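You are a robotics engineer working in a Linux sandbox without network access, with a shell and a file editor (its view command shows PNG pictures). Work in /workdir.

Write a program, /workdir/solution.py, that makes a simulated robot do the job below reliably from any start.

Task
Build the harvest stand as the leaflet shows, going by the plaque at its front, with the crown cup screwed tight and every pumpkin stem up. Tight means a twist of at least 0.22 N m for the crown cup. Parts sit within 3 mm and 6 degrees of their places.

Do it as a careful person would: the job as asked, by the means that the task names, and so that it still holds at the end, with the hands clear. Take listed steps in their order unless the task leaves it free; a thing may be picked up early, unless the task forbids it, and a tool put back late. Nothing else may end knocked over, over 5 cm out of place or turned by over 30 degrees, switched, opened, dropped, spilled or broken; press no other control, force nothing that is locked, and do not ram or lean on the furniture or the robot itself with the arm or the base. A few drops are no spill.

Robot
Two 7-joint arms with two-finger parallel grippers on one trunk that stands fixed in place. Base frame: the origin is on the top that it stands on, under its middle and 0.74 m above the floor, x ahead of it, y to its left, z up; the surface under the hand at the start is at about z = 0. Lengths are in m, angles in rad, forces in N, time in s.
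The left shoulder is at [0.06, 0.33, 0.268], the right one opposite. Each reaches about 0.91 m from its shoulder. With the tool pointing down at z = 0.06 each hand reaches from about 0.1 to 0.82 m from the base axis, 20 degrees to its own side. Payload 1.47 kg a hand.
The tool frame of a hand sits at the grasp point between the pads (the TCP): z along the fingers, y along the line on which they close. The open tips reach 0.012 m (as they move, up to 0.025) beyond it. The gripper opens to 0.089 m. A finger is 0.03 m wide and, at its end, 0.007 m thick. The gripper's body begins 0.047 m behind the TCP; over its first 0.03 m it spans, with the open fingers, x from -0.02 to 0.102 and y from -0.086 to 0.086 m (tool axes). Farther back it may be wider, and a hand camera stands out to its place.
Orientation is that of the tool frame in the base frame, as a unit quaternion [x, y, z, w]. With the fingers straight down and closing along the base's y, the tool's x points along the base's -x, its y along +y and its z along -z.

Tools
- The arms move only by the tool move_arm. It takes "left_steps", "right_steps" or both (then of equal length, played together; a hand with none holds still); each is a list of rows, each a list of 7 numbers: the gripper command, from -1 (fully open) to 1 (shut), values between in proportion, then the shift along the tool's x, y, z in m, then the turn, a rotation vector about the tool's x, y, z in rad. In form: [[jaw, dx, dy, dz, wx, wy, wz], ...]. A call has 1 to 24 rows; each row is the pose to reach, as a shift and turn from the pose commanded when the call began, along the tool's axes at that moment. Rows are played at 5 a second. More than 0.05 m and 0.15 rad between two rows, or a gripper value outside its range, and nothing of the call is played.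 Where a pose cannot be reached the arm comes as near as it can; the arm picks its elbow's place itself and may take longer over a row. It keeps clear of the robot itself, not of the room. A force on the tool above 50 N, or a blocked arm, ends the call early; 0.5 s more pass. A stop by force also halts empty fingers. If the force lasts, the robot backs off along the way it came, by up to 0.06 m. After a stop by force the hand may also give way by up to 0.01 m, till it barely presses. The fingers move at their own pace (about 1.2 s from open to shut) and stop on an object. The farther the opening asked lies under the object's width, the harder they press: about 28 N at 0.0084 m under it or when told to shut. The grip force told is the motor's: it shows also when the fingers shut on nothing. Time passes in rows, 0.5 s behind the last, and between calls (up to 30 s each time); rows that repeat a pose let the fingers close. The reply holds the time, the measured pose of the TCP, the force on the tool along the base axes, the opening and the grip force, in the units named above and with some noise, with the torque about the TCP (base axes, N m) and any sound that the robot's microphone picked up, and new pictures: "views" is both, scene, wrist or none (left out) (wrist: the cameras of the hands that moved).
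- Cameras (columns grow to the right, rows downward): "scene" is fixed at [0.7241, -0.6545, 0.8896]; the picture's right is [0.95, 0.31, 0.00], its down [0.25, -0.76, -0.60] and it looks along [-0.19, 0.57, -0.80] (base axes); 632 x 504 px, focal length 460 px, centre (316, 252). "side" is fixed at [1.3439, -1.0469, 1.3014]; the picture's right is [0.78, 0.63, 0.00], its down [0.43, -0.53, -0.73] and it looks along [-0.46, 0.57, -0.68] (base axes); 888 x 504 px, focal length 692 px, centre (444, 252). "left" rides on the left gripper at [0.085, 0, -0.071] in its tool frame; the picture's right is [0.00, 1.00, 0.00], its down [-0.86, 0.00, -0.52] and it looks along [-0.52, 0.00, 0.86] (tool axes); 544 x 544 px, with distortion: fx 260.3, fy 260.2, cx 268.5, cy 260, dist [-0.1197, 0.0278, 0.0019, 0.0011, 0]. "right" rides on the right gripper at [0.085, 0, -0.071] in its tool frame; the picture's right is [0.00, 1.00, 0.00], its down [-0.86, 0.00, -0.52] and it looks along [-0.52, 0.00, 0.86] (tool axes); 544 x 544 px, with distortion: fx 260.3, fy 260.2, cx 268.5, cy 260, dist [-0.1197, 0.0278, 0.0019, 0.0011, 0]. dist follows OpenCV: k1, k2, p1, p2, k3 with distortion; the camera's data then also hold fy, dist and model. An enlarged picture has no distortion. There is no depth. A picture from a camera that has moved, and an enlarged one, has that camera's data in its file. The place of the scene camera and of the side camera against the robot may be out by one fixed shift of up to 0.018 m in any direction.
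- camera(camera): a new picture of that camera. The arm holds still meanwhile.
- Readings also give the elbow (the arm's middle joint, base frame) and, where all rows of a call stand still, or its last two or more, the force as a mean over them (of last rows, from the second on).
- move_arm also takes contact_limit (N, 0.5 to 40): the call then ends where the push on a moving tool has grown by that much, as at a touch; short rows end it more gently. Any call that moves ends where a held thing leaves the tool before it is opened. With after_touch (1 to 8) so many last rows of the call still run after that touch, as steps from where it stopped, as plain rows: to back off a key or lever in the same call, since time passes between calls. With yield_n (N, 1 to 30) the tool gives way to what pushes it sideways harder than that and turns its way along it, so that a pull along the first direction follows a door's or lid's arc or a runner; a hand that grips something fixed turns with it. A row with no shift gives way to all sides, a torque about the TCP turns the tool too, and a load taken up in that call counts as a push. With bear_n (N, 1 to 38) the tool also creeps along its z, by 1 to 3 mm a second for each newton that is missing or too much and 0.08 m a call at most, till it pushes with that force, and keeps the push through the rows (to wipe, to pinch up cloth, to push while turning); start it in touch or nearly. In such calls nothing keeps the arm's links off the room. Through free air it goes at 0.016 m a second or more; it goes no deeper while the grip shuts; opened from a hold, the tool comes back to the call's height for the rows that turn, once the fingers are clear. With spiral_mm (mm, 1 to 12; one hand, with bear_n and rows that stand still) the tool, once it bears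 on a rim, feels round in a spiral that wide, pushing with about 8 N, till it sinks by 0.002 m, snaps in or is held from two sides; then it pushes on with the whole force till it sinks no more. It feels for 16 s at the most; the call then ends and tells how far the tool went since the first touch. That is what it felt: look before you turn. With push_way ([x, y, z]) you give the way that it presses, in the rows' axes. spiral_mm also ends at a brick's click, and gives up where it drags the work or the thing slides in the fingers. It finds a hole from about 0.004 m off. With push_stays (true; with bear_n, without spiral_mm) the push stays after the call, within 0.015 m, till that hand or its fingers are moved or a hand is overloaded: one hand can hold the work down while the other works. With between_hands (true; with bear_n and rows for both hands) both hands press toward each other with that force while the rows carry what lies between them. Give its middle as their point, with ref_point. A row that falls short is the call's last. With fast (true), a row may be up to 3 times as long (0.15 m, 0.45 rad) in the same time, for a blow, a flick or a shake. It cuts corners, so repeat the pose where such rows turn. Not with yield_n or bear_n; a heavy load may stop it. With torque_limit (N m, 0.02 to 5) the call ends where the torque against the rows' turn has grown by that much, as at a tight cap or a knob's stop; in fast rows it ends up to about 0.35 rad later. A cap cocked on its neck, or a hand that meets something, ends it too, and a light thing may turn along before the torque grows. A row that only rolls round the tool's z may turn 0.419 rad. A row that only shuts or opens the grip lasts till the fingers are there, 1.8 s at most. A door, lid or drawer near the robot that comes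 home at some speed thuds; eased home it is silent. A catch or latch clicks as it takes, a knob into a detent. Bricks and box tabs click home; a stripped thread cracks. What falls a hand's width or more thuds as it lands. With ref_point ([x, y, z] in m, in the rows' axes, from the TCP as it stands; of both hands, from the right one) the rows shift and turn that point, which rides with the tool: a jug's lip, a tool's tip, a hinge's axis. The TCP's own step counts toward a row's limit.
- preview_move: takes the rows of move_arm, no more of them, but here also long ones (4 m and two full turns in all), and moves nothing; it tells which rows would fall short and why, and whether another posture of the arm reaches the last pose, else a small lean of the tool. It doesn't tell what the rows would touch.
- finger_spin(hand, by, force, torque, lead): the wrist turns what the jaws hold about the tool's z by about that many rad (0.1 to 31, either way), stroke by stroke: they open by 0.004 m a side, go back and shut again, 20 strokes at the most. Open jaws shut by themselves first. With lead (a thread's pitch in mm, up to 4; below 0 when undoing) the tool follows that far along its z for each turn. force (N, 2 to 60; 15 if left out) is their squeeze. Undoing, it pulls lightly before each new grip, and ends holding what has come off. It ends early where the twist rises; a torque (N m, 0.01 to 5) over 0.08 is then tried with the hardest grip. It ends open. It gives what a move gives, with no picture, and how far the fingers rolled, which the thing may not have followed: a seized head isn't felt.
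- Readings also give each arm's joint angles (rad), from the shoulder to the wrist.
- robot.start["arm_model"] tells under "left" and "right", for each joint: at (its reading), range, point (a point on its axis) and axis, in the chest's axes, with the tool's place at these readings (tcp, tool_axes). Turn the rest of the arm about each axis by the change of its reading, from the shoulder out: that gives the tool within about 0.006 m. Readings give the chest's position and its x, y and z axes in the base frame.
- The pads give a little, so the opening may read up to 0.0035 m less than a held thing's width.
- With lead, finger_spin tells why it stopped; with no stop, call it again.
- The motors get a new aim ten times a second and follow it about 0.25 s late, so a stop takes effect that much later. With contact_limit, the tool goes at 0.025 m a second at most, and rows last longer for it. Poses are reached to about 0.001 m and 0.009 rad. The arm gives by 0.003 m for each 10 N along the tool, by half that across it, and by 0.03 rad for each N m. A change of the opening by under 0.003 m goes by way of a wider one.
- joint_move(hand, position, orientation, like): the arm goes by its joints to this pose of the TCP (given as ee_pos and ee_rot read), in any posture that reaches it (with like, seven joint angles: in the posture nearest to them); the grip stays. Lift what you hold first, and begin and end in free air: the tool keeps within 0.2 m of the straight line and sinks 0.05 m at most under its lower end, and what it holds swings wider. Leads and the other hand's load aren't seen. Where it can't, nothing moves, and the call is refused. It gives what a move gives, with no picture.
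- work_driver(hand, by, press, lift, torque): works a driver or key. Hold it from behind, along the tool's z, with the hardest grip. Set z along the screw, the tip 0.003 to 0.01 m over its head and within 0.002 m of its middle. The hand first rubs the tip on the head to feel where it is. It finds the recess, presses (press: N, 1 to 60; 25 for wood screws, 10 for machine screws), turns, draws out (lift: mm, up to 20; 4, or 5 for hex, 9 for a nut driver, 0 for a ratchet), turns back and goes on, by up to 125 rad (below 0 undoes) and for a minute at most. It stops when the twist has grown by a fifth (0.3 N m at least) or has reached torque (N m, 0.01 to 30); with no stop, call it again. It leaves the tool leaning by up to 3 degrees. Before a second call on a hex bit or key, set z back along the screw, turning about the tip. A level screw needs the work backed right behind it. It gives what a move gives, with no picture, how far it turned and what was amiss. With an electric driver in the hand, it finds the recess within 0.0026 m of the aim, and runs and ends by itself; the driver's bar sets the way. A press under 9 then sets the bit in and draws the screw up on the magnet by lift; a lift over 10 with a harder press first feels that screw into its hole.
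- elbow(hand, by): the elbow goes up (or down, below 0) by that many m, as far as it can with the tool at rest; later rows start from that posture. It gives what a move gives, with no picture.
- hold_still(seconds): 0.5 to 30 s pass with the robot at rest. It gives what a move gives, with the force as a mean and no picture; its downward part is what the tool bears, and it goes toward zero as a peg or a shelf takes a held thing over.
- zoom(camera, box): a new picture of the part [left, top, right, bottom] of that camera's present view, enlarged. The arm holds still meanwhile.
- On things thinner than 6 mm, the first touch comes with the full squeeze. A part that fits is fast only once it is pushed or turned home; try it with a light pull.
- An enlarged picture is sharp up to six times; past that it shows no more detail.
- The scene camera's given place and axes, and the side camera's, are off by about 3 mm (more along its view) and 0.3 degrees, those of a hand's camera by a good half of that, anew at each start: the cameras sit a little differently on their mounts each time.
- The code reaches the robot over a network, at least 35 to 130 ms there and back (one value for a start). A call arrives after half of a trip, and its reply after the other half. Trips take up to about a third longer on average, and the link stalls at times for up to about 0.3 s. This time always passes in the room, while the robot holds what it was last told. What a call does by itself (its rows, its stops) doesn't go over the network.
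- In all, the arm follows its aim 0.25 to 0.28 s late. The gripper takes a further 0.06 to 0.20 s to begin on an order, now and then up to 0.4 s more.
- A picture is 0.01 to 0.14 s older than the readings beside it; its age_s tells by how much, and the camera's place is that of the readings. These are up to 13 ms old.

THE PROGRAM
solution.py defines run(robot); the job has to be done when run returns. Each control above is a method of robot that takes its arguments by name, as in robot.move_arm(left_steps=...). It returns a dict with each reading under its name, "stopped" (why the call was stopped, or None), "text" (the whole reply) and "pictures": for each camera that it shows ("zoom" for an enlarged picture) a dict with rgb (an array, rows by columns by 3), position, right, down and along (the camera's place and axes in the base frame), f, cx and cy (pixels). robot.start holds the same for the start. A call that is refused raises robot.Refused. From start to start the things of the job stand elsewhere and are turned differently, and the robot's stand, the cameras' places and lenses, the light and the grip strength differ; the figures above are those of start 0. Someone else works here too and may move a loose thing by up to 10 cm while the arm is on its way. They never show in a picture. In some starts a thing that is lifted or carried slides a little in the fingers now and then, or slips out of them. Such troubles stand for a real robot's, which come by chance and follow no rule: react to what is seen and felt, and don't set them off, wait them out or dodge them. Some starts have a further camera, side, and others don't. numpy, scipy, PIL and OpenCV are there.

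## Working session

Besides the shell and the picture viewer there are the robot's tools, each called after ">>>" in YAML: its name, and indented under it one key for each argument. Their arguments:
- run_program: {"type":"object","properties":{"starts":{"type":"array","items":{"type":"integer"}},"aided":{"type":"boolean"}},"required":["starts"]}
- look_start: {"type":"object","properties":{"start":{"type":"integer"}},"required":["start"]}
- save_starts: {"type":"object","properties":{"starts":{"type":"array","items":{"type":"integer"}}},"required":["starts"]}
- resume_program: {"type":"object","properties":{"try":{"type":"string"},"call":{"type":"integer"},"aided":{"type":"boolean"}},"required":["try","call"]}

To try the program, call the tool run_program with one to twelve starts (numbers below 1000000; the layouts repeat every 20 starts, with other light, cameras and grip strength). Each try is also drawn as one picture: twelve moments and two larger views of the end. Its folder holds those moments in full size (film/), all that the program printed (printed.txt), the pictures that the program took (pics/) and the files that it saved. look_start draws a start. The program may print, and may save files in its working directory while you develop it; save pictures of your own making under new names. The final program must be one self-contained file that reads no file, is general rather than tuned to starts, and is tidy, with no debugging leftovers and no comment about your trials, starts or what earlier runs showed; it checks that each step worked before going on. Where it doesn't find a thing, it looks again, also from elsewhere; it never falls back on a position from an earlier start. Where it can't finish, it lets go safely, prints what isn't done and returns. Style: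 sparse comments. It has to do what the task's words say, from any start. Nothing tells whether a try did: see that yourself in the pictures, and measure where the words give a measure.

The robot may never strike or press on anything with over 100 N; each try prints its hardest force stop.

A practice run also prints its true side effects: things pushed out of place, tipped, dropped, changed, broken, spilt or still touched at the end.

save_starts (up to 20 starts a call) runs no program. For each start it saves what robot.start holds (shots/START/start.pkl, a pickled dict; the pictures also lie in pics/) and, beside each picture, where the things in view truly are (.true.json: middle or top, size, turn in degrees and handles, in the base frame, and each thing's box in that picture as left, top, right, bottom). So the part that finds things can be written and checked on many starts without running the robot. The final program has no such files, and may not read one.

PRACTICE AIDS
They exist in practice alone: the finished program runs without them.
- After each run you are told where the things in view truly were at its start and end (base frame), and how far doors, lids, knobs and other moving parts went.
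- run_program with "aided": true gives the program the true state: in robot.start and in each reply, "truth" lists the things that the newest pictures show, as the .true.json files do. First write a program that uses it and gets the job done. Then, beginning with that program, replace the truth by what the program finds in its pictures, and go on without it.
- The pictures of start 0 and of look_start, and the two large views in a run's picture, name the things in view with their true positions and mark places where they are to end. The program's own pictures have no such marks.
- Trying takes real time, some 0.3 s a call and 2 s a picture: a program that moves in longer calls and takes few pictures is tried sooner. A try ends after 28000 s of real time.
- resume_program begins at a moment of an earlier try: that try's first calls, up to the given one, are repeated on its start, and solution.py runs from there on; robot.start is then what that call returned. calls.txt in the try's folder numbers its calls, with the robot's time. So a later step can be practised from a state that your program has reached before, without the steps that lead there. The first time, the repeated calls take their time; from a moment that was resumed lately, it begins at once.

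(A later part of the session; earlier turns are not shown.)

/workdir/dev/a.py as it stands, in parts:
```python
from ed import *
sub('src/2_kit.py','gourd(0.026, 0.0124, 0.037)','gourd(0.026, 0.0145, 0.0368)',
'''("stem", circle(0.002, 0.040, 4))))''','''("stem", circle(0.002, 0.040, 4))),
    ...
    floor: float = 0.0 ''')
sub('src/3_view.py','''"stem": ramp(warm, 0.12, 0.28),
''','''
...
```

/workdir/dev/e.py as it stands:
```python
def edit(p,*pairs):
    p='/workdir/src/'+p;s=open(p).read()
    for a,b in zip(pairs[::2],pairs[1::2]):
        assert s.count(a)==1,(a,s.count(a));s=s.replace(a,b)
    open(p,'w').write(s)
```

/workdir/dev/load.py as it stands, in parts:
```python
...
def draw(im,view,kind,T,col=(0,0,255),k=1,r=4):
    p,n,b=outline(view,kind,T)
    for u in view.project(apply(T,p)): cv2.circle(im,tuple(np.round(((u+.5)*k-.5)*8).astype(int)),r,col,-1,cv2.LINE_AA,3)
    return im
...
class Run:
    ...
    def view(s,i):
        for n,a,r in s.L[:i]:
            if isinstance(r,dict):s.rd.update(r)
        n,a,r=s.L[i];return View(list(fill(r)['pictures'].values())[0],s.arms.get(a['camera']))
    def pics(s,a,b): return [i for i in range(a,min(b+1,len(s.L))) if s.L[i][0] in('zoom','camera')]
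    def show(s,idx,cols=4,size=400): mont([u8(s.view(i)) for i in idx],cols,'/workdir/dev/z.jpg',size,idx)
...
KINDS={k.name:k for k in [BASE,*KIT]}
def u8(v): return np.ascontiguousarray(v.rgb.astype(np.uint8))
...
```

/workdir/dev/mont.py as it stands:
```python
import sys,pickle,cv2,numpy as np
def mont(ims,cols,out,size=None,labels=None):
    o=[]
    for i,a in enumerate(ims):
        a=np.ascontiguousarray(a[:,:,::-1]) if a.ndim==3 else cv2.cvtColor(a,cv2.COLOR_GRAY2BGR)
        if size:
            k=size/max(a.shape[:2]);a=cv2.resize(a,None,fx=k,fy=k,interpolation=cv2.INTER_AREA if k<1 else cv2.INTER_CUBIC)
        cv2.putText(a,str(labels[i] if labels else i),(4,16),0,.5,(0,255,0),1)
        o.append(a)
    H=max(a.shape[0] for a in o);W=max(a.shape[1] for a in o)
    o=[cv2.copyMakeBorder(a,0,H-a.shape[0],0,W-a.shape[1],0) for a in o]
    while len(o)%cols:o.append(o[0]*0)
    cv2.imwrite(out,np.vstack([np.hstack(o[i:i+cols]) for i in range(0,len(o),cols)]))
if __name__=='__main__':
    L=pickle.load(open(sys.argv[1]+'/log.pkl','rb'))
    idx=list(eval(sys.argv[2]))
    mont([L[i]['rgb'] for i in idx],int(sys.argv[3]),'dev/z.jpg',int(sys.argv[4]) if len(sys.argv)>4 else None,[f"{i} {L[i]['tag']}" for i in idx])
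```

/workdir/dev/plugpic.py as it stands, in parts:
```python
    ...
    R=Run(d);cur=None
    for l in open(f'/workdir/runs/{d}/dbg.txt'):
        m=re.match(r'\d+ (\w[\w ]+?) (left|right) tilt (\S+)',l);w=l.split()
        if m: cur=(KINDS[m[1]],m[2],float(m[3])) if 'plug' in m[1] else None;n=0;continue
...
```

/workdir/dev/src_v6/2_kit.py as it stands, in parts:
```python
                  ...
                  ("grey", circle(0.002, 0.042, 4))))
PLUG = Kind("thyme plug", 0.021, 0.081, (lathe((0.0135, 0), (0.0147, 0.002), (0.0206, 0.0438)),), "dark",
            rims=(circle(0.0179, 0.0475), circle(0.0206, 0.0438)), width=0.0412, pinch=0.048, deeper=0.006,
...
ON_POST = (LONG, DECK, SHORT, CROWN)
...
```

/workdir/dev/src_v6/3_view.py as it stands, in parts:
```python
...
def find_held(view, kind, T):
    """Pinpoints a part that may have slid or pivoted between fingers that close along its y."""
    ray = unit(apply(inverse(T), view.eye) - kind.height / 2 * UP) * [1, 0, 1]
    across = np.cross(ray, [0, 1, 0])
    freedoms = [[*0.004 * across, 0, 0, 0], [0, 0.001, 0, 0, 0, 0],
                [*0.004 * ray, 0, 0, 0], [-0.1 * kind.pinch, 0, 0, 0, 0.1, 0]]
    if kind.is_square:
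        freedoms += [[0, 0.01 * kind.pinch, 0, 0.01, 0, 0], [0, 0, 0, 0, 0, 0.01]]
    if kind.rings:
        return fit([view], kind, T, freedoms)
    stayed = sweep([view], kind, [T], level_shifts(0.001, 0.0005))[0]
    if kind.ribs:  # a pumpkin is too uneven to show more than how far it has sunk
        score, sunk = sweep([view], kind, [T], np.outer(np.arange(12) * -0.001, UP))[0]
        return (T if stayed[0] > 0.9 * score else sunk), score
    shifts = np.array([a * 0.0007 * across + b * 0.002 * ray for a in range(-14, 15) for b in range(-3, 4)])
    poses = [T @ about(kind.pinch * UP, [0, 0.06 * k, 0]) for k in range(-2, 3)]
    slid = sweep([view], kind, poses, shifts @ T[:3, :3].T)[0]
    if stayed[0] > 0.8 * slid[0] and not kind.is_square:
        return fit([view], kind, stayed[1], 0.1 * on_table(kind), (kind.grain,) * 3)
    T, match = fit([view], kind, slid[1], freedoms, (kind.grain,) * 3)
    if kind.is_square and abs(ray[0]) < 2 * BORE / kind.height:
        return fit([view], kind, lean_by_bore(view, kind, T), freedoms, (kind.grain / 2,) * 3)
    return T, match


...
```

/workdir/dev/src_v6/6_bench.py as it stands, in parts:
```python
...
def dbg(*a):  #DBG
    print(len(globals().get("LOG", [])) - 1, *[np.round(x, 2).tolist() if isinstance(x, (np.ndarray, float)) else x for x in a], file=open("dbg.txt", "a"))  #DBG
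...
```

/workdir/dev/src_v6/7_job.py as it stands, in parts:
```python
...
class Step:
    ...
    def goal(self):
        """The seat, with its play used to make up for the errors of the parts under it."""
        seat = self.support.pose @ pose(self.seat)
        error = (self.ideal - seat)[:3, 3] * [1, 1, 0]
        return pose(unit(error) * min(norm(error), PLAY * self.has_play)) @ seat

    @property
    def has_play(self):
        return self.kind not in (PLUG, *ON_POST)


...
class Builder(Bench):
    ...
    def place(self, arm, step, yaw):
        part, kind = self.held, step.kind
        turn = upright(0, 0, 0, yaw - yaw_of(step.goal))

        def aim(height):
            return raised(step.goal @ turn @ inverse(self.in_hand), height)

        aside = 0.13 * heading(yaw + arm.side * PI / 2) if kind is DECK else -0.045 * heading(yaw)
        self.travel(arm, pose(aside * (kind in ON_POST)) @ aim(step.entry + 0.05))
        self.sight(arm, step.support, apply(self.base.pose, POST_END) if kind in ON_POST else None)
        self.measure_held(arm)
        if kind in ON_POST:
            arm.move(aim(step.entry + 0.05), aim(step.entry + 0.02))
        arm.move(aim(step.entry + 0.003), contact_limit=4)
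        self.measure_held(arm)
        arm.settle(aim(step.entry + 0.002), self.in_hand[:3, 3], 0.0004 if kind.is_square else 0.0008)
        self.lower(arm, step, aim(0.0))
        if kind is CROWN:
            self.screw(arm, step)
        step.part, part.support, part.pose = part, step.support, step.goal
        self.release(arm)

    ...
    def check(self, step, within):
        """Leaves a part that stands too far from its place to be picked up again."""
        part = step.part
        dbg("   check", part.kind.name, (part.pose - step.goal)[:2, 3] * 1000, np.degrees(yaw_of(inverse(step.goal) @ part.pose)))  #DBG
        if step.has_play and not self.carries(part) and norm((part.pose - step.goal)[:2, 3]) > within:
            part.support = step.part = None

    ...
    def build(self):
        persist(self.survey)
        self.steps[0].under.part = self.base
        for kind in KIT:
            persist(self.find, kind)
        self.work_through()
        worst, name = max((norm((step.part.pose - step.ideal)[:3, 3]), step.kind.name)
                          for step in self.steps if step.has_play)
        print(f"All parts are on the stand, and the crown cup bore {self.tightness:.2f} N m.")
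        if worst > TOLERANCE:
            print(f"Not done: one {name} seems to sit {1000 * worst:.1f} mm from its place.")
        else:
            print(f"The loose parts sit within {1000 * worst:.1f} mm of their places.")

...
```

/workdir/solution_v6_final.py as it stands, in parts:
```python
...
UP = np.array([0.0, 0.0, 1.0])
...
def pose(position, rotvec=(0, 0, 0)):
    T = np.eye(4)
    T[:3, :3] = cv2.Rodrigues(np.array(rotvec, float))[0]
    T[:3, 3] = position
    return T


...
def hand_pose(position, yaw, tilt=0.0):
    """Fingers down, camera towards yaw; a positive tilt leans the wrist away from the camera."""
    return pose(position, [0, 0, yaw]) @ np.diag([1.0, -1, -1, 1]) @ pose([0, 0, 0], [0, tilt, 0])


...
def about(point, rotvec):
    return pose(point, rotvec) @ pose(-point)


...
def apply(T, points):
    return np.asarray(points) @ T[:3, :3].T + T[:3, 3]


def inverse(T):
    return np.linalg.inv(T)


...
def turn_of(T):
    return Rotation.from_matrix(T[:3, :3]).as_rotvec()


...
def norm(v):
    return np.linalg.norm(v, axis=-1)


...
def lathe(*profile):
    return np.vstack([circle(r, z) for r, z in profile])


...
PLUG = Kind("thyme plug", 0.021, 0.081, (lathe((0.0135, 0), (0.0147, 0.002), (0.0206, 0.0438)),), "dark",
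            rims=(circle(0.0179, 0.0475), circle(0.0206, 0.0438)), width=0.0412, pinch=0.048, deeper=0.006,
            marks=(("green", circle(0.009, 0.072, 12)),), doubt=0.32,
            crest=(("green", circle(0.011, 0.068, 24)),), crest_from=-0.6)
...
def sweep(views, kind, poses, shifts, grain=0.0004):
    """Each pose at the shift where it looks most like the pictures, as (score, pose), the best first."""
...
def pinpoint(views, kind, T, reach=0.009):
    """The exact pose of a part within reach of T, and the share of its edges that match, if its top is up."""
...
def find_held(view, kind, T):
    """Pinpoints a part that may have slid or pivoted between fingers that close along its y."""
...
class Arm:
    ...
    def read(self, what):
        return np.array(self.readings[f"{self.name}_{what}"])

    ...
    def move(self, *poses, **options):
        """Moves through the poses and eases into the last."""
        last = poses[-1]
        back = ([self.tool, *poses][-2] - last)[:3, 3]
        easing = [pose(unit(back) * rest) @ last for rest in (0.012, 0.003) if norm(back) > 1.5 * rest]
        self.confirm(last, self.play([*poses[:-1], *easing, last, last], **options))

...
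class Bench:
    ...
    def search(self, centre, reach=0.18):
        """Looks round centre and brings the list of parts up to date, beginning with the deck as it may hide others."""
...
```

View /workdir/dev/z.jpg

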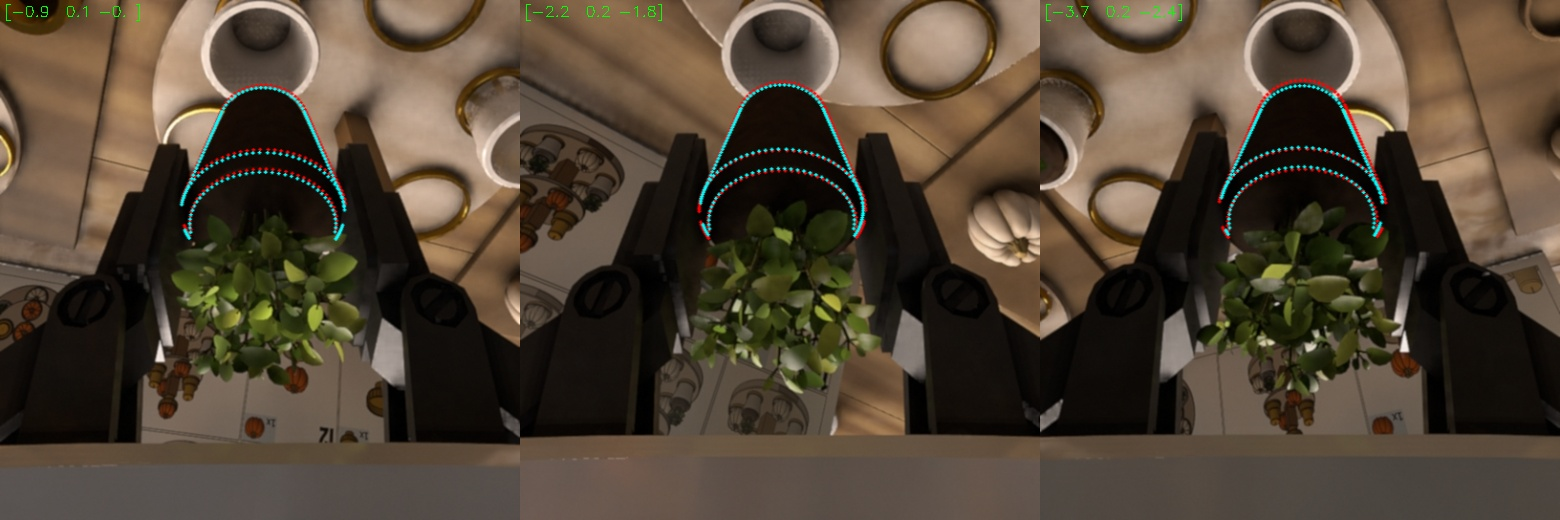

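```bash
cd /workdir/dev; cat > plugslim.py <<'E'
from load import *
import re
data=[]
for d in sorted(glob.glob('/workdir/runs/039_*'))[:8]:
    d=os.path.basename(d);R=Run(d);cur=None
    for l in open(f'/workdir/runs/{d}/dbg.txt'):
        m=re.match(r'\d+ (\w[\w ]+?) (left|right) tilt (\S+)',l);w=l.split()
        if m: cur=(m[2],float(m[3])) if 'plug' in m[1] else None;continue
        if not cur or not w[0].isdigit(): continue
        i=int(w[0]);h,t=cur
        if w[1]=='pick': foot=np.array(eval(re.search(r'\[.*?\]',l)[0]))/1000;pi=i
        elif w[1]=='gap':
            r=R.L[i][2];tool=pose(r[h+'_ee_pos'],Rotation.from_quat(r[h+'_ee_rot']).as_rotvec());data.append((R,pi,foot,tool,t,[]))
        elif w[1]=='held': data[-1][-1].append(i)
for s in (0,.0003,.0005):
    k=replace(PLUG,solids=(lathe((0.0135-s,s),(0.0147-s,0.002),(0.0206-s,0.0438)),));o=[];M=[]
    for R,pi,foot,tool,t,H in data:
        P,m=pinpoint([R.view(pi)],k,pose(foot))
        ih0=ih=pose(apply(inverse(tool),P[:3,3])*[1,0,1],-turn_of(hand_pose(UP,0.,t)))
        for i in H:
            v=R.view(i);T,sc=find_held(v,k,v.tool@ih);ih=inverse(v.tool)@T
        o.append((inverse(ih0)@ih)[[0,2],3]*1000);M.append((m,sc))
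    o=np.array(o);print(s,'slides',(abs(o[:,1])>.5).sum(),'of',len(o),'x',o[:,0].mean().round(2),o[:,0].std().round(2),np.mean(M,0),np.round(o[:,0],1))
E
python3 plugslim.py
```

```text
0 slides 14 of 24 x -1.66 1.73 [0.68 0.69] [-2.2  0.1 -0.3 -2.5 -0.5 -4.7 -2.1 -3.6 -1.4 -6.6  0.1 -3.7 -0.2 -2.3 -2.  -0.9 -0.7  0.3 -3.   0.4 -1.4  0.7 -1.6 -1.8]
0.0003 slides 3 of 24 x -0.35 1.11 [0.71 0.7 ] [-0.1  0.1 -1.  -0.4 -0.5 -4.6  0.  -0.1 -0.8 -0.2  0.1 -0.1 -0.4 -0.1 -0.2 -0.8 -0.5  0.4 -2.1  0.9 -0.5  0.7  0.7  1.1]
0.0005 slides 1 of 24 x -0.08 1.01 [0.66 0.7 ] [-0.1  0.1 -1.1 -0.3 -0.3 -4.2  0.2  0.1  0.2 -0.3 -0.1 -0.2 -0.2  0.1 -0.5 -0.6 -0.2  0.5  0.8  1.   0.7  0.6  0.8  1.1]
```

```bash
cd /workdir/dev; python3 - <<'E'
from e import edit
edit('2_kit.py',"lathe((0.0135, 0), (0.0147, 0.002), (0.0206, 0.0438))","lathe((0.0131, 0.0004), (0.0143, 0.002), (0.0202, 0.0438))")
edit('7_job.py',"PLAY * self.has_play))","PLAY * (self.kind not in ON_POST)))",
"    def has_play(self):\n","    def is_adjustable(self):\n","if step.has_play and","if step.is_adjustable and","if step.has_play)","if step.is_adjustable)")
E
awk '$1>=310 && $1<=345' ../runs/039_start108/dbg.txt | sed -E 's/ +/ /g' | cut -c1-120; python3 - <<'E'
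from load import *
R=Run('039_start108');I=R.pics(318,330);print(I);R.show(I[-4:],4,400)
for i in range(326,333):
    n,a,r=R.L[i];print(i,n,np.round(r.get('left_ee_pos',[0]),4),r.get('left_ft_force'),r.get('left_finger_gap'),(r.get('stopped') or '')[:30])
E
```

```text
316 far 1.0
318 pick [346.74, 382.13, 8.0] 1.0
320 gap 36.0 28.5 [0.22, -1.0, 0.15] [-1.0, -1.1, 0.1]
322 held [3.26, 0.41, 0.64] [0.4, -1.66, -0.78] 0.36 36.0
327 support [0.2, -0.26] 0.01 0.93 96 stand base 0.01
328 held [-15.07, -0.15, -5.46] [0.74, 9.31, 0.35] 0.52 36.0
330 TROUBLE the left hand was stopped: stopped in row 1 (left hand): the force on the tool changed by as much as was ask
340 set down [395.37, -279.72, 8.0] [240.0, 47.89] [-2.53, -0.63, 12.27] [-0.7, 0.1, 0.3]
[318, 322, 327, 328]
326 joint_move [ 0.4  -0.04  0.34] [0.3, -0.4, -0.7] 0.036 
327 zoom [0] None None 
328 zoom [0] None None 
329 move_arm [ 0.45 -0.04  0.32] [-1.1, 1.1, 12.1] 0.036 
330 move_arm [ 0.45 -0.04  0.32] [0.4, 0.1, 0.0] 0.036 stopped in row 1 (left hand): 
331 hold_still [ 0.45 -0.04  0.32] [0.0, -0.2, -0.6] 0.036 
332 move_arm [ 0.45 -0.04  0.34] [1.0, -0.5, 0.1] 0.036 
```

View /workdir/dev/z.jpg

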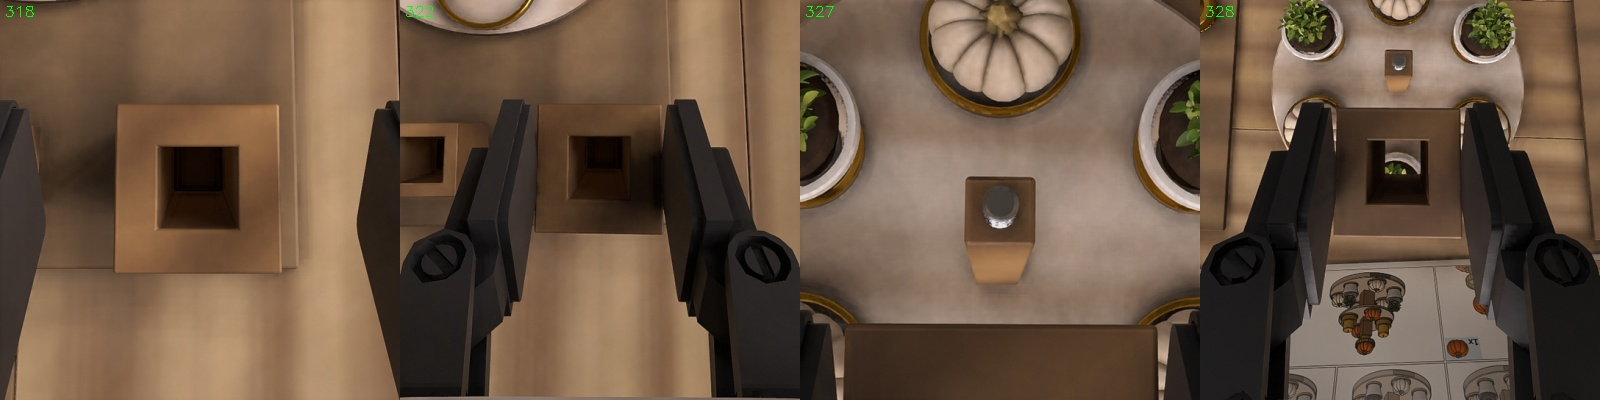

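```bash
cd /workdir/dev; python3 - <<'E'
from e import edit
edit('3_view.py',"a * 0.0007 * across + b * 0.002 * ray for a in range(-14, 15) for b in range(-3, 4)","a * 0.0007 * across + b * 0.002 * UP for a in range(-14, 15) for b in range(-10, 5)",
"np.arange(12) * -0.001","np.arange(14) * -0.001")
edit('7_job.py',"            arm.move(aim(step.entry + 0.05), aim(step.entry + 0.02))\n","            arm.move(aim(step.entry + 0.05))\n")
E
cat > heldall.py <<'E'
from load import *
import re
for d in sys.argv[1:]:
    R=Run(d);cur=None;out=[];N=0
    for l in open(f'/workdir/runs/{d}/dbg.txt'):
        m=re.match(r'\d+ (\w[\w ]+?) (left|right) tilt (\S+)',l);w=l.split()
        if m: cur=(KINDS[m[1]],m[2],float(m[3])) if 'pumpkin' not in m[1] and 'deck' not in m[1] else None;continue
        if not cur or not w[0].isdigit(): continue
        i=int(w[0]);k,h,t=cur
        if w[1]=='pick': foot=np.array(eval(re.search(r'\[.*?\]',l)[0]))/1000
        elif w[1]=='gap':
            r=R.L[i][2];tool=pose(r[h+'_ee_pos'],Rotation.from_quat(r[h+'_ee_rot']).as_rotvec())
            ih0=ih=pose(apply(inverse(tool),foot)*[1,0,1],-turn_of(hand_pose(UP,0.,t)));old=np.zeros(3)
        elif w[1]=='held':
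            v=R.view(i);T,s=find_held(v,k,v.tool@ih);ih=inverse(v.tool)@T;old+=eval(re.search(r'\[.*?\]',l)[0]);C=inverse(ih0)@ih;new=C[:3,3]*1000;N+=1
            if norm(new-old)>1.5 and (k is not PLUG or norm(new)>2):out.append('\n  %d %s old %.1f,%.1f m%s new %.1f,%.1f piv %.0f m%.2f'%(i,k.name,old[0],old[2],w[-2],new[0],new[2],np.degrees(turn_of(C)[1]),s))
        elif w[1] in('TROUBLE','DROP'): cur=None
    print(d,N,''.join(out))
E
(python3 heldall.py 039_start108 033_start12 039_start101 > h1.txt 2>&1 &  python3 heldall.py 028_start47 033_start6 039_start100 > h2.txt 2>&1; wait); cat h1.txt h2.txt
```

```text
039_start108 42 
  322 long spacer old 3.3,0.6 m0.36 new 1.5,-18.9 piv -0 m0.80
  328 long spacer old -11.8,-4.8 m0.52 new -1.7,-20.5 piv 2 m0.85
033_start12 48 
  866 crown cup old -0.0,-11.8 m0.38 new -1.6,-22.2 piv 1 m0.90
039_start101 39 
028_start47 42 
  133 thumb pot old -6.1,-3.2 m0.51 new -7.4,-3.9 piv 2 m0.52
033_start6 44 
  170 thumb pot old 2.4,-0.6 m0.5 new 3.8,-0.5 piv -8 m0.41
  172 thumb pot old 2.3,-0.6 m0.54 new 4.8,-0.3 piv -8 m0.46
039_start100 39 
```

```bash
cd /workdir/dev; cat > potpic.py <<'E'
from load import *
import re
ims=[];lab=[]
for d in ('028_start47','033_start6','033_start12'):
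    R=Run(d);cur=None;got=0
    for l in open(f'/workdir/runs/{d}/dbg.txt'):
        m=re.match(r'\d+ (\w[\w ]+?) (left|right) tilt (\S+)',l);w=l.split()
        if m: cur=(KINDS[m[1]],m[2],float(m[3])) if 'pot' in m[1] else None;continue
        if not cur or not w[0].isdigit(): continue
        i=int(w[0]);k,h,t=cur
        if got and got<5: print(d,' '.join(w)[:90]);got+=1
        if w[1]=='pick': foot=np.array(eval(re.search(r'\[.*?\]',l)[0]))/1000
        elif w[1]=='gap':
            r=R.L[i][2];tool=pose(r[h+'_ee_pos'],Rotation.from_quat(r[h+'_ee_rot']).as_rotvec())
            ih0=pose(apply(inverse(tool),foot)*[1,0,1],-turn_of(hand_pose(UP,0.,t)))
        elif w[1]=='held' and not got and eval(re.search(r'\[.*?\]',l)[0])[0]<-5:
            got=1;v=R.view(i);T0=v.tool@ih0;T,s=find_held(v,k,T0)
            sh=np.array([[a*.001,0,b*.001] for a in range(-12,13) for b in range(-24,5)])@T0[:3,:3].T
            F=sweep([v],k,[T0@about(k.pinch*UP,[0,.06*j,0]) for j in range(-8,9)],sh)
            print([(round(s,2),np.round((inverse(T0)@P)[[0,2],3]*1000),round(np.degrees(turn_of(inverse(T0)@P)[1]))) for s,P in F[:3]])
            ims.append(draw(draw(u8(v),v,k,T0,(255,0,0),r=10),v,k,T,(0,255,255),r=10));lab.append(str(np.round((inverse(T0)@T)[:3,3]*1000,1)))
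mont(ims,3,'/workdir/dev/z.jpg',480,lab)
E
python3 potpic.py
```

```text
[(0.53, array([-16.,  -8.]), 7), (0.52, array([-13.,  -5.]), 10), (0.51, array([-9., -5.]), 3)]
028_start47 135 held [-0.4, 0.35, -0.0] [0.0, 0.0, -0.0] 0.56 49.2
028_start47 136 down [0.71, 0.69, 2.03] [-1.0, 0.4, -0.4]
028_start47 141 placed 0.43
028_start47 141 TROUBLE the thumb pot does not show in its place
[(0.57, array([-7., -4.]), 3), (0.54, array([-9., -4.]), 7), (0.53, array([-11.,  -4.]), 10)]
033_start6 134 held [0.2, 0.19, 0.0] [-0.0, -0.0, 0.0] 0.62 49.2
033_start6 137 down [0.33, 1.03, 2.0] [0.3, -0.5, 0.8]
033_start6 141 placed 0.54
033_start6 141 check thumb pot [-2.69, 3.21] 0.0
[(0.6, array([-7., -4.]), 3), (0.56, array([-8., -4.]), 7), (0.53, array([-11.,  -4.]), 10)]
033_start12 129 held [1.74, -0.75, 5.55] [-0.0, -0.87, -0.0] 0.62 48.8
033_start12 131 down [0.68, 0.43, 1.87] [-0.1, 0.7, 0.8]
033_start12 135 placed 0.54
033_start12 135 check thumb pot [-2.28, 3.65] -0.0
```

View /workdir/dev/z.jpg

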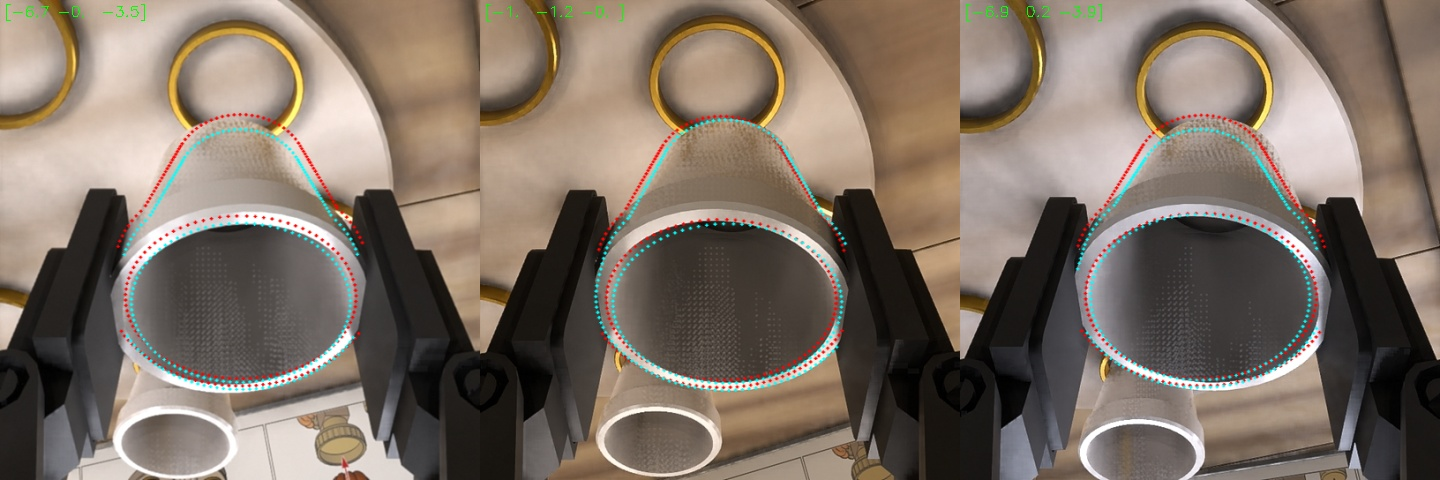

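```bash
cd /workdir/dev; python3 - <<'E'
s=open('potpic.py').read()
s=s.replace("        if got and got<5: print(d,' '.join(w)[:90]);got+=1\n","")
s=s.replace("for a in range(-12,13) for b in range(-24,5)","for a in range(-5,6) for b in range(-8,3)").replace("[0,.06*j,0]) for j in range(-8,9)]","[.04*q,.05*j,0]) for j in range(-3,4) for q in range(-4,5)]")
s=s.replace("[[0,2],3]*1000),round(np.degrees(turn_of(inverse(T0)@P)[1])))","[:3,3]*1000).tolist(),np.round(np.degrees(turn_of(inverse(T0)@P)[:2])).tolist())").replace("v,k,T,(0,255,255)","v,k,F[0][1],(0,255,255)")
exec(s)
E
grep -n "def find_held" -A27 ../src/3_view.py
```

```text
[(0.6, [-4.0, 5.0, -1.0], [7.0, -0.0]), (0.6, [-2.0, 3.0, 0.0], [5.0, -0.0]), (0.58, [-6.0, 3.0, -2.0], [5.0, 3.0])]
[(0.71, [-1.0, -3.0, 0.0], [-5.0, -0.0]), (0.67, [-6.0, -3.0, -3.0], [-5.0, 3.0]), (0.64, [-5.0, -2.0, -2.0], [-2.0, 3.0])]
[(0.68, [0.0, -3.0, 1.0], [-5.0, 0.0]), (0.64, [-4.0, -3.0, -1.0], [-5.0, 3.0]), (0.63, [-1.0, -5.0, 0.0], [-7.0, 0.0])]
395:def find_held(view, kind, T):
396-    """Pinpoints a part that may have slid or pivoted between fingers that close along its y."""
397-    ray = unit(apply(inverse(T), view.eye) - kind.height / 2 * UP) * [1, 0, 1]
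398-    across = np.cross(ray, [0, 1, 0])
399-    freedoms = [[*0.004 * across, 0, 0, 0], [0, 0.001, 0, 0, 0, 0],
400-                [*0.004 * ray, 0, 0, 0], [-0.1 * kind.pinch, 0, 0, 0, 0.1, 0]]
401-    if kind.is_square:
402-        freedoms += [[0, 0.01 * kind.pinch, 0, 0.01, 0, 0], [0, 0, 0, 0, 0, 0.01]]
403-    if kind.rings:
404-        return fit([view], kind, T, freedoms)
405-    stayed = sweep([view], kind, [T], level_shifts(0.001, 0.0005))[0]
406-    if kind.ribs:  # a pumpkin is too uneven to show more than how far it has sunk
407-        score, sunk = sweep([view], kind, [T], np.outer(np.arange(14) * -0.001, UP))[0]
408-        return (T if stayed[0] > 0.9 * score else sunk), score
409-    shifts = np.array([a * 0.0007 * across + b * 0.002 * UP for a in range(-14, 15) for b in range(-10, 5)])
410-    poses = [T @ about(kind.pinch * UP, [0, 0.06 * k, 0]) for k in range(-2, 3)]
411-    slid = sweep([view], kind, poses, shifts @ T[:3, :3].T)[0]
412-    if stayed[0] > 0.8 * slid[0] and not kind.is_square:
413-        return fit([view], kind, stayed[1], 0.1 * on_table(kind), (kind.grain,) * 3)
414-    T, match = fit([view], kind, slid[1], freedoms, (kind.grain,) * 3)
415-    if kind.is_square and abs(ray[0]) < 2 * BORE / kind.height:
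416-        return fit([view], kind, lean_by_bore(view, kind, T), freedoms, (kind.grain / 2,) * 3)
417-    return T, match
418-
419-
420-def colour_score(views, kind, feet):
421-    """How well the colours fit an upright part at each of these places."""
422-    total, count = 0.0, 0.0
```

```bash
cd /workdir; sed -n 330,440p src/3_view.py; cat dev/potpic.py; cat dev/mk.sh
```

```text
def likeness(view, kind, T, shifts, grain):
    """How well the picture fits the part at T, for each of the shifts; the more of its edges show, the better."""
    spacing = max(0.002, 2.5 * grain)
    points, normals, _ = outline(view, kind, T, spacing)
    if len(points) < 10:
        return np.zeros(len(shifts))
    field = view.edge_field(max(round(2 * grain * view.scale(T[:3, 3])) / 2, 1.0), kind in (POT, WHITE))
    edges = view.sample(view.project_shifted(apply(T, points), shifts), field)
    usual = (2 * PI * kind.radius + kind.height) * (1 + 0.3 * len(kind.rims)) / spacing
    score = edges.reshape(len(shifts), -1) @ doubled(normals).ravel() / np.sqrt(len(points) * usual)
    if kind.ribs:
        score *= creasing(view, field, apply(T, kind.ribs), shifts)
    return score * (0.4 + 0.6 * cresting(view, kind, T, shifts))


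def best_first(found):
    return sorted(found, key=lambda result: -result[0])


def sweep(views, kind, poses, shifts, grain=0.0004):
    """Each pose at the shift where it looks most like the pictures, as (score, pose), the best first."""
    found = []
    for T in poses:
        scores = np.mean([likeness(view, kind, T, shifts, grain) for view in views], 0)
        scores *= shifts[:, 2] + apply(T, kind.hull)[:, 2].min() > -0.002 - 2 * grain
        found.append((float(scores.max()), pose(shifts[scores.argmax()]) @ T))
    return best_first(found)


def on_table(kind):
    freedoms = np.diag([0.01, 0.01, 0, 0, 0, 0.2])
    return freedoms[[0, 1, 5] if kind.is_square or kind.rings else [0, 1]]


def level_shifts(reach, step):
    return ground_grid([0, 0], reach, step, 0.0).reshape(-1, 3)


def cube_shifts(n, step):
    return np.array(list(product(np.arange(-n, n + 1) * step, repeat=3)))


def pinpoint(views, kind, T, reach=0.009):
    """The exact pose of a part within reach of T, and the share of its edges that match, if its top is up."""
    if kind.rings:
        return fit(views, kind, T, on_table(kind), np.geomspace(reach / 3, 0.001, 5))
    turns = np.arange(-3, 4) * 0.04 if kind.is_square else [0.0]
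    _, T = sweep(views, kind, [T @ upright(0, 0, 0, turn) for turn in turns], level_shifts(reach, 0.0006))[0]
    T, match = fit(views, kind, T, on_table(kind), (kind.grain,) * 3)
    return T, match * (np.mean([cresting(view, kind, T, IN_PLACE) for view in views]) > 0.9 * UNSEEN)


def lean_by_bore(view, kind, T):
    """Pivots a spacer about its top until the far end of its bore lies where the picture shows it."""
    bore = replace(kind, solids=(), rims=kind.rims[1:])
    poses = [T @ about(kind.height * UP, [0, pivot, 0]) for pivot in np.arange(-0.13, 0.13, 0.002)]
    return max(poses, key=lambda P: likeness(view, bore, P, IN_PLACE, 0.0004)[0])


def shows_mouth(views, kind, T):
    """Whether a cup's inner rim shows; from above, nothing else tells its mouth from its bottom."""
    mouth = replace(kind, solids=(), rims=kind.rims[:1])
    return np.mean([likeness(view, mouth, T, IN_PLACE, 0.0005) for view in showing(views, T[:3, 3])]) > 0.15


def find_held(view, kind, T):
    """Pinpoints a part that may have slid or pivoted between fingers that close along its y."""
    ray = unit(apply(inverse(T), view.eye) - kind.height / 2 * UP) * [1, 0, 1]
    across = np.cross(ray, [0, 1, 0])
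    freedoms = [[*0.004 * across, 0, 0, 0], [0, 0.001, 0, 0, 0, 0],
                [*0.004 * ray, 0, 0, 0], [-0.1 * kind.pinch, 0, 0, 0, 0.1, 0]]
    if kind.is_square:
        freedoms += [[0, 0.01 * kind.pinch, 0, 0.01, 0, 0], [0, 0, 0, 0, 0, 0.01]]
    if kind.rings:
        return fit([view], kind, T, freedoms)
    stayed = sweep([view], kind, [T], level_shifts(0.001, 0.0005))[0]
    if kind.ribs:  # a pumpkin is too uneven to show more than how far it has sunk
        score, sunk = sweep([view], kind, [T], np.outer(np.arange(14) * -0.001, UP))[0]
        return (T if stayed[0] > 0.9 * score else sunk), score
    shifts = np.array([a * 0.0007 * across + b * 0.002 * UP for a in range(-14, 15) for b in range(-10, 5)])
    poses = [T @ about(kind.pinch * UP, [0, 0.06 * k, 0]) for k in range(-2, 3)]
    slid = sweep([view], kind, poses, shifts @ T[:3, :3].T)[0]
    if stayed[0] > 0.8 * slid[0] and not kind.is_square:
        return fit([view], kind, stayed[1], 0.1 * on_table(kind), (kind.grain,) * 3)
    T, match = fit([view], kind, slid[1], freedoms, (kind.grain,) * 3)
    if kind.is_square and abs(ray[0]) < 2 * BORE / kind.height:
        return fit([view], kind, lean_by_bore(view, kind, T), freedoms, (kind.grain / 2,) * 3)
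    return T, match


def colour_score(views, kind, feet):
    """How well the colours fit an upright part at each of these places."""
    total, count = 0.0, 0.0
    for view in views:
        middle = feet + kind.height / 2 * UP
        seen = view.shows(middle[..., None, :] + circle(kind.radius, 0, 4)).all(-1)
        score = 1.0
        for colour, points in kind.marks:
            score = score * view.sample(view.project(feet[..., None, :] + points), view.colours[colour]).mean(-1)
        if not kind.is_square:
            around = circle(kind.radius + 0.006, 0, 12)
            beyond = (middle - view.eye) @ around.T > 0
            points = feet[..., None, :] + around + beyond[..., None] * kind.height * UP
            score = score * (1 - 0.8 * view.sample(view.project(points), view.colours[kind.marks[0][0]]).mean(-1))
        total, count = total + seen * score, count + seen
    return total / np.maximum(count, 1)


def find_upright(views, kind, centre, reach, z=MAT_TOP, most=5):
    """Upright parts of a kind near centre, as (score, pose), the best first."""
    if kind.rings:
from load import *
import re
ims=[];lab=[]
for d in ('028_start47','033_start6','033_start12'):
    R=Run(d);cur=None;got=0
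    for l in open(f'/workdir/runs/{d}/dbg.txt'):
        m=re.match(r'\d+ (\w[\w ]+?) (left|right) tilt (\S+)',l);w=l.split()
        if m: cur=(KINDS[m[1]],m[2],float(m[3])) if 'pot' in m[1] else None;continue
        if not cur or not w[0].isdigit(): continue
        i=int(w[0]);k,h,t=cur
        if got and got<5: print(d,' '.join(w)[:90]);got+=1
        if w[1]=='pick': foot=np.array(eval(re.search(r'\[.*?\]',l)[0]))/1000
        elif w[1]=='gap':
            r=R.L[i][2];tool=pose(r[h+'_ee_pos'],Rotation.from_quat(r[h+'_ee_rot']).as_rotvec())
            ih0=pose(apply(inverse(tool),foot)*[1,0,1],-turn_of(hand_pose(UP,0.,t)))
        elif w[1]=='held' and not got and eval(re.search(r'\[.*?\]',l)[0])[0]<-5:
            got=1;v=R.view(i);T0=v.tool@ih0;T,s=find_held(v,k,T0)
            sh=np.array([[a*.001,0,b*.001] for a in range(-12,13) for b in range(-24,5)])@T0[:3,:3].T
            F=sweep([v],k,[T0@about(k.pinch*UP,[0,.06*j,0]) for j in range(-8,9)],sh)
            print([(round(s,2),np.round((inverse(T0)@P)[[0,2],3]*1000),round(np.degrees(turn_of(inverse(T0)@P)[1]))) for s,P in F[:3]])
            ims.append(draw(draw(u8(v),v,k,T0,(255,0,0),r=10),v,k,T,(0,255,255),r=10));lab.append(str(np.round((inverse(T0)@T)[:3,3]*1000,1)))
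mont(ims,3,'/workdir/dev/z.jpg',480,lab)
cd /workdir
if [ "$1" = final ]; then cat src/*.py | grep -v '#DBG' > solution.py; else cat src/*.py $@ dev/hook.py > solution.py; fi
python3 -c "import solution"
```

```bash
cd /workdir; cat dev/heldall.py; cat dev/load.py; grep -n "find_held" src/*.py; wc -l src/*.py
```

```text
from load import *
import re
for d in sys.argv[1:]:
    R=Run(d);cur=None;out=[];N=0
    for l in open(f'/workdir/runs/{d}/dbg.txt'):
        m=re.match(r'\d+ (\w[\w ]+?) (left|right) tilt (\S+)',l);w=l.split()
        if m: cur=(KINDS[m[1]],m[2],float(m[3])) if 'pumpkin' not in m[1] and 'deck' not in m[1] else None;continue
        if not cur or not w[0].isdigit(): continue
        i=int(w[0]);k,h,t=cur
        if w[1]=='pick': foot=np.array(eval(re.search(r'\[.*?\]',l)[0]))/1000
        elif w[1]=='gap':
            r=R.L[i][2];tool=pose(r[h+'_ee_pos'],Rotation.from_quat(r[h+'_ee_rot']).as_rotvec())
            ih0=ih=pose(apply(inverse(tool),foot)*[1,0,1],-turn_of(hand_pose(UP,0.,t)));old=np.zeros(3)
        elif w[1]=='held':
            v=R.view(i);T,s=find_held(v,k,v.tool@ih);ih=inverse(v.tool)@T;old+=eval(re.search(r'\[.*?\]',l)[0]);C=inverse(ih0)@ih;new=C[:3,3]*1000;N+=1
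            if norm(new-old)>1.5 and (k is not PLUG or norm(new)>2):out.append('\n  %d %s old %.1f,%.1f m%s new %.1f,%.1f piv %.0f m%.2f'%(i,k.name,old[0],old[2],w[-2],new[0],new[2],np.degrees(turn_of(C)[1]),s))
        elif w[1] in('TROUBLE','DROP'): cur=None
    print(d,N,''.join(out))
import glob,pickle,json,sys,os,time
sys.path.insert(0,'/workdir/dev')
from mont import mont
for _f in sorted(glob.glob('/workdir/src/[0-9]*.py')): exec(compile(open(_f).read(),_f,'exec'))
def start(i): return pickle.load(open(f'/workdir/shots/{i}/start.pkl','rb'))
def truth(i):
    d={}
    for f in glob.glob(f'/workdir/shots/{i%20}/pics/*.true.json'):
        for t in json.load(open(f))['things']: d[(t['name'],tuple(t['centre']))]=t
    return list(d.values())
def runlog(d): return pickle.load(open(d+'/log.pkl','rb'))
def draw(im,view,kind,T,col=(0,0,255),k=1,r=4):
    p,n,b=outline(view,kind,T)
    for u in view.project(apply(T,p)): cv2.circle(im,tuple(np.round(((u+.5)*k-.5)*8).astype(int)),r,col,-1,cv2.LINE_AA,3)
    return im
def replies(d):
    L=runlog(d);files=sorted(glob.glob(d+'/pics/*.png'),key=lambda f:int(os.path.basename(f).split('_')[0]))
    nums=sorted({int(os.path.basename(f).split('_')[0]) for f in files});k=0
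    for n,a,r in L:
        if isinstance(r,dict) and r['pictures']:
            for c,p in r['pictures'].items(): p['file']=f'{d}/pics/{nums[k]:03d}_{c}.png' if k<len(nums) else None
            k+=1
    return L
def fill(r):
    r=dict(r);r['pictures']={c:dict(p,rgb=np.ascontiguousarray(cv2.imread(p['file'])[:,:,::-1])) for c,p in r['pictures'].items()};return r
class Run:
    def __init__(s,d):
        d=glob.glob(f'/workdir/runs/{d}')[0];s.L=replies(d);s.state=pickle.load(open(d+'/state.pkl','rb'));st=fill(s.L[0][2]);s.rd=dict(st)
        s.arms={h:Arm(type('R',(),{'start':st}),s.rd,h) for h in('left','right')}
        for h,a in s.arms.items():a.mount,a.cast=s.state['arms'][h]
    def view(s,i):
        for n,a,r in s.L[:i]:
            if isinstance(r,dict):s.rd.update(r)
        n,a,r=s.L[i];return View(list(fill(r)['pictures'].values())[0],s.arms.get(a['camera']))
    def pics(s,a,b): return [i for i in range(a,min(b+1,len(s.L))) if s.L[i][0] in('zoom','camera')]
    def show(s,idx,cols=4,size=400): mont([u8(s.view(i)) for i in idx],cols,'/workdir/dev/z.jpg',size,idx)
NAMES={'thumb pot':POT,'thyme plug':PLUG,'baby pumpkin':WHITE,'long spacer':LONG,'short spacer':SHORT,'round deck':DECK,'candle cup':CUP,'beeswax candle':CANDLE,'stand base':BASE}
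def parts(i):
    o=[(NAMES[t['name']],upright(*t['centre'][:2],t['foot_top_z'][0],np.radians(t['yaw']-90))) for t in truth(i)]
    D=[T for k,T in o if k is DECK][0]
    for k,x,y in((CANDLE,.505,.35),(ORANGE,.6,.135),(ORANGE,.6,.209),(ORANGE,.6,.282),(CROWN,.593,.363)): o.append((k,D@upright(x-.407,y-.225,0)))
    return o
def sview(s,c): return Arm(type('R',(),{'start':s}),s,c).lens if c in('left','right') else View(s['pictures'][c])
def unkeep(d):
    v=View.__new__(View);v.__dict__.update(d);v.rgb=v.rgb.astype(np.float32);return v
KINDS={k.name:k for k in [BASE,*KIT]}
def u8(v): return np.ascontiguousarray(v.rgb.astype(np.uint8))
np.set_printoptions(precision=2,suppress=True,linewidth=200)
def records(pat,**w):
    for d in sorted(glob.glob('/workdir/runs/'+pat)):
        if not os.path.exists(d+'/rec.pkl'):continue
        R=Run(os.path.basename(d))
        for e in pickle.load(open(d+'/rec.pkl','rb')):
            if all(e[k] in (v if isinstance(v,tuple) else (v,)) for k,v in w.items()):
                e['view']=R.view(e['i']);e['view'].hiders=e['hiders'];e['run']=os.path.basename(d);e['R']=R
                c=[t for t in e['truth'] or [] if t['name'] in NAMES and NAMES[t['name']].name==e['kind']]
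                e['true']=min(c,key=lambda t:norm(np.array(t['centre'])-e['T'][:3,3])) if c else None
                yield e
def drops(pat='022_*'):
    for d in sorted(glob.glob('/workdir/runs/'+pat)):
        R=Run(os.path.basename(d))
        for e in pickle.load(open(d+'/drops.pkl','rb')):
            i=e['idx'][0];j=max(k for k in range(i) if R.L[k][0]=='zoom' and k<i-1)
            tool=R.view(j).tool[:3,3];tr=R.L[j][2].get('truth') or []
            same=lambda L:[t for t in L if t['name'] in NAMES and NAMES[t['name']].name==e['kind']]
            after={tuple(t['centre']):t for k in e['idx'] for t in same(R.L[k][2].get('truth') or [])}
            old={tuple(t['centre']) for k in range(j+1) if isinstance(R.L[k][2],dict) for t in same(R.L[k][2].get('truth') or [])}
            new=[t for c,t in after.items() if all(norm(np.array(c)-o)>.0015 for o in old)]
            e['true']=min(new,key=lambda t:norm((t['centre']-e['c'])[:2])) if new else None
            e['R']=R;e['run']=os.path.basename(d);yield e
def nearest_yaw(kind, T, former): return yaw_of(former) + wrap(yaw_of(T) - yaw_of(former), 2 * PI / 3 if kind is BASE else PI / 2)
src/3_view.py:395:def find_held(view, kind, T):
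src/7_job.py:178:        T, _ = find_held(view, kind, view.tool @ self.in_hand)
  102 src/1_geom.py
  108 src/2_kit.py
  556 src/3_view.py
  192 src/4_arm.py
   91 src/5_plan.py
  357 src/6_bench.py
  547 src/7_job.py
 1953 total
```

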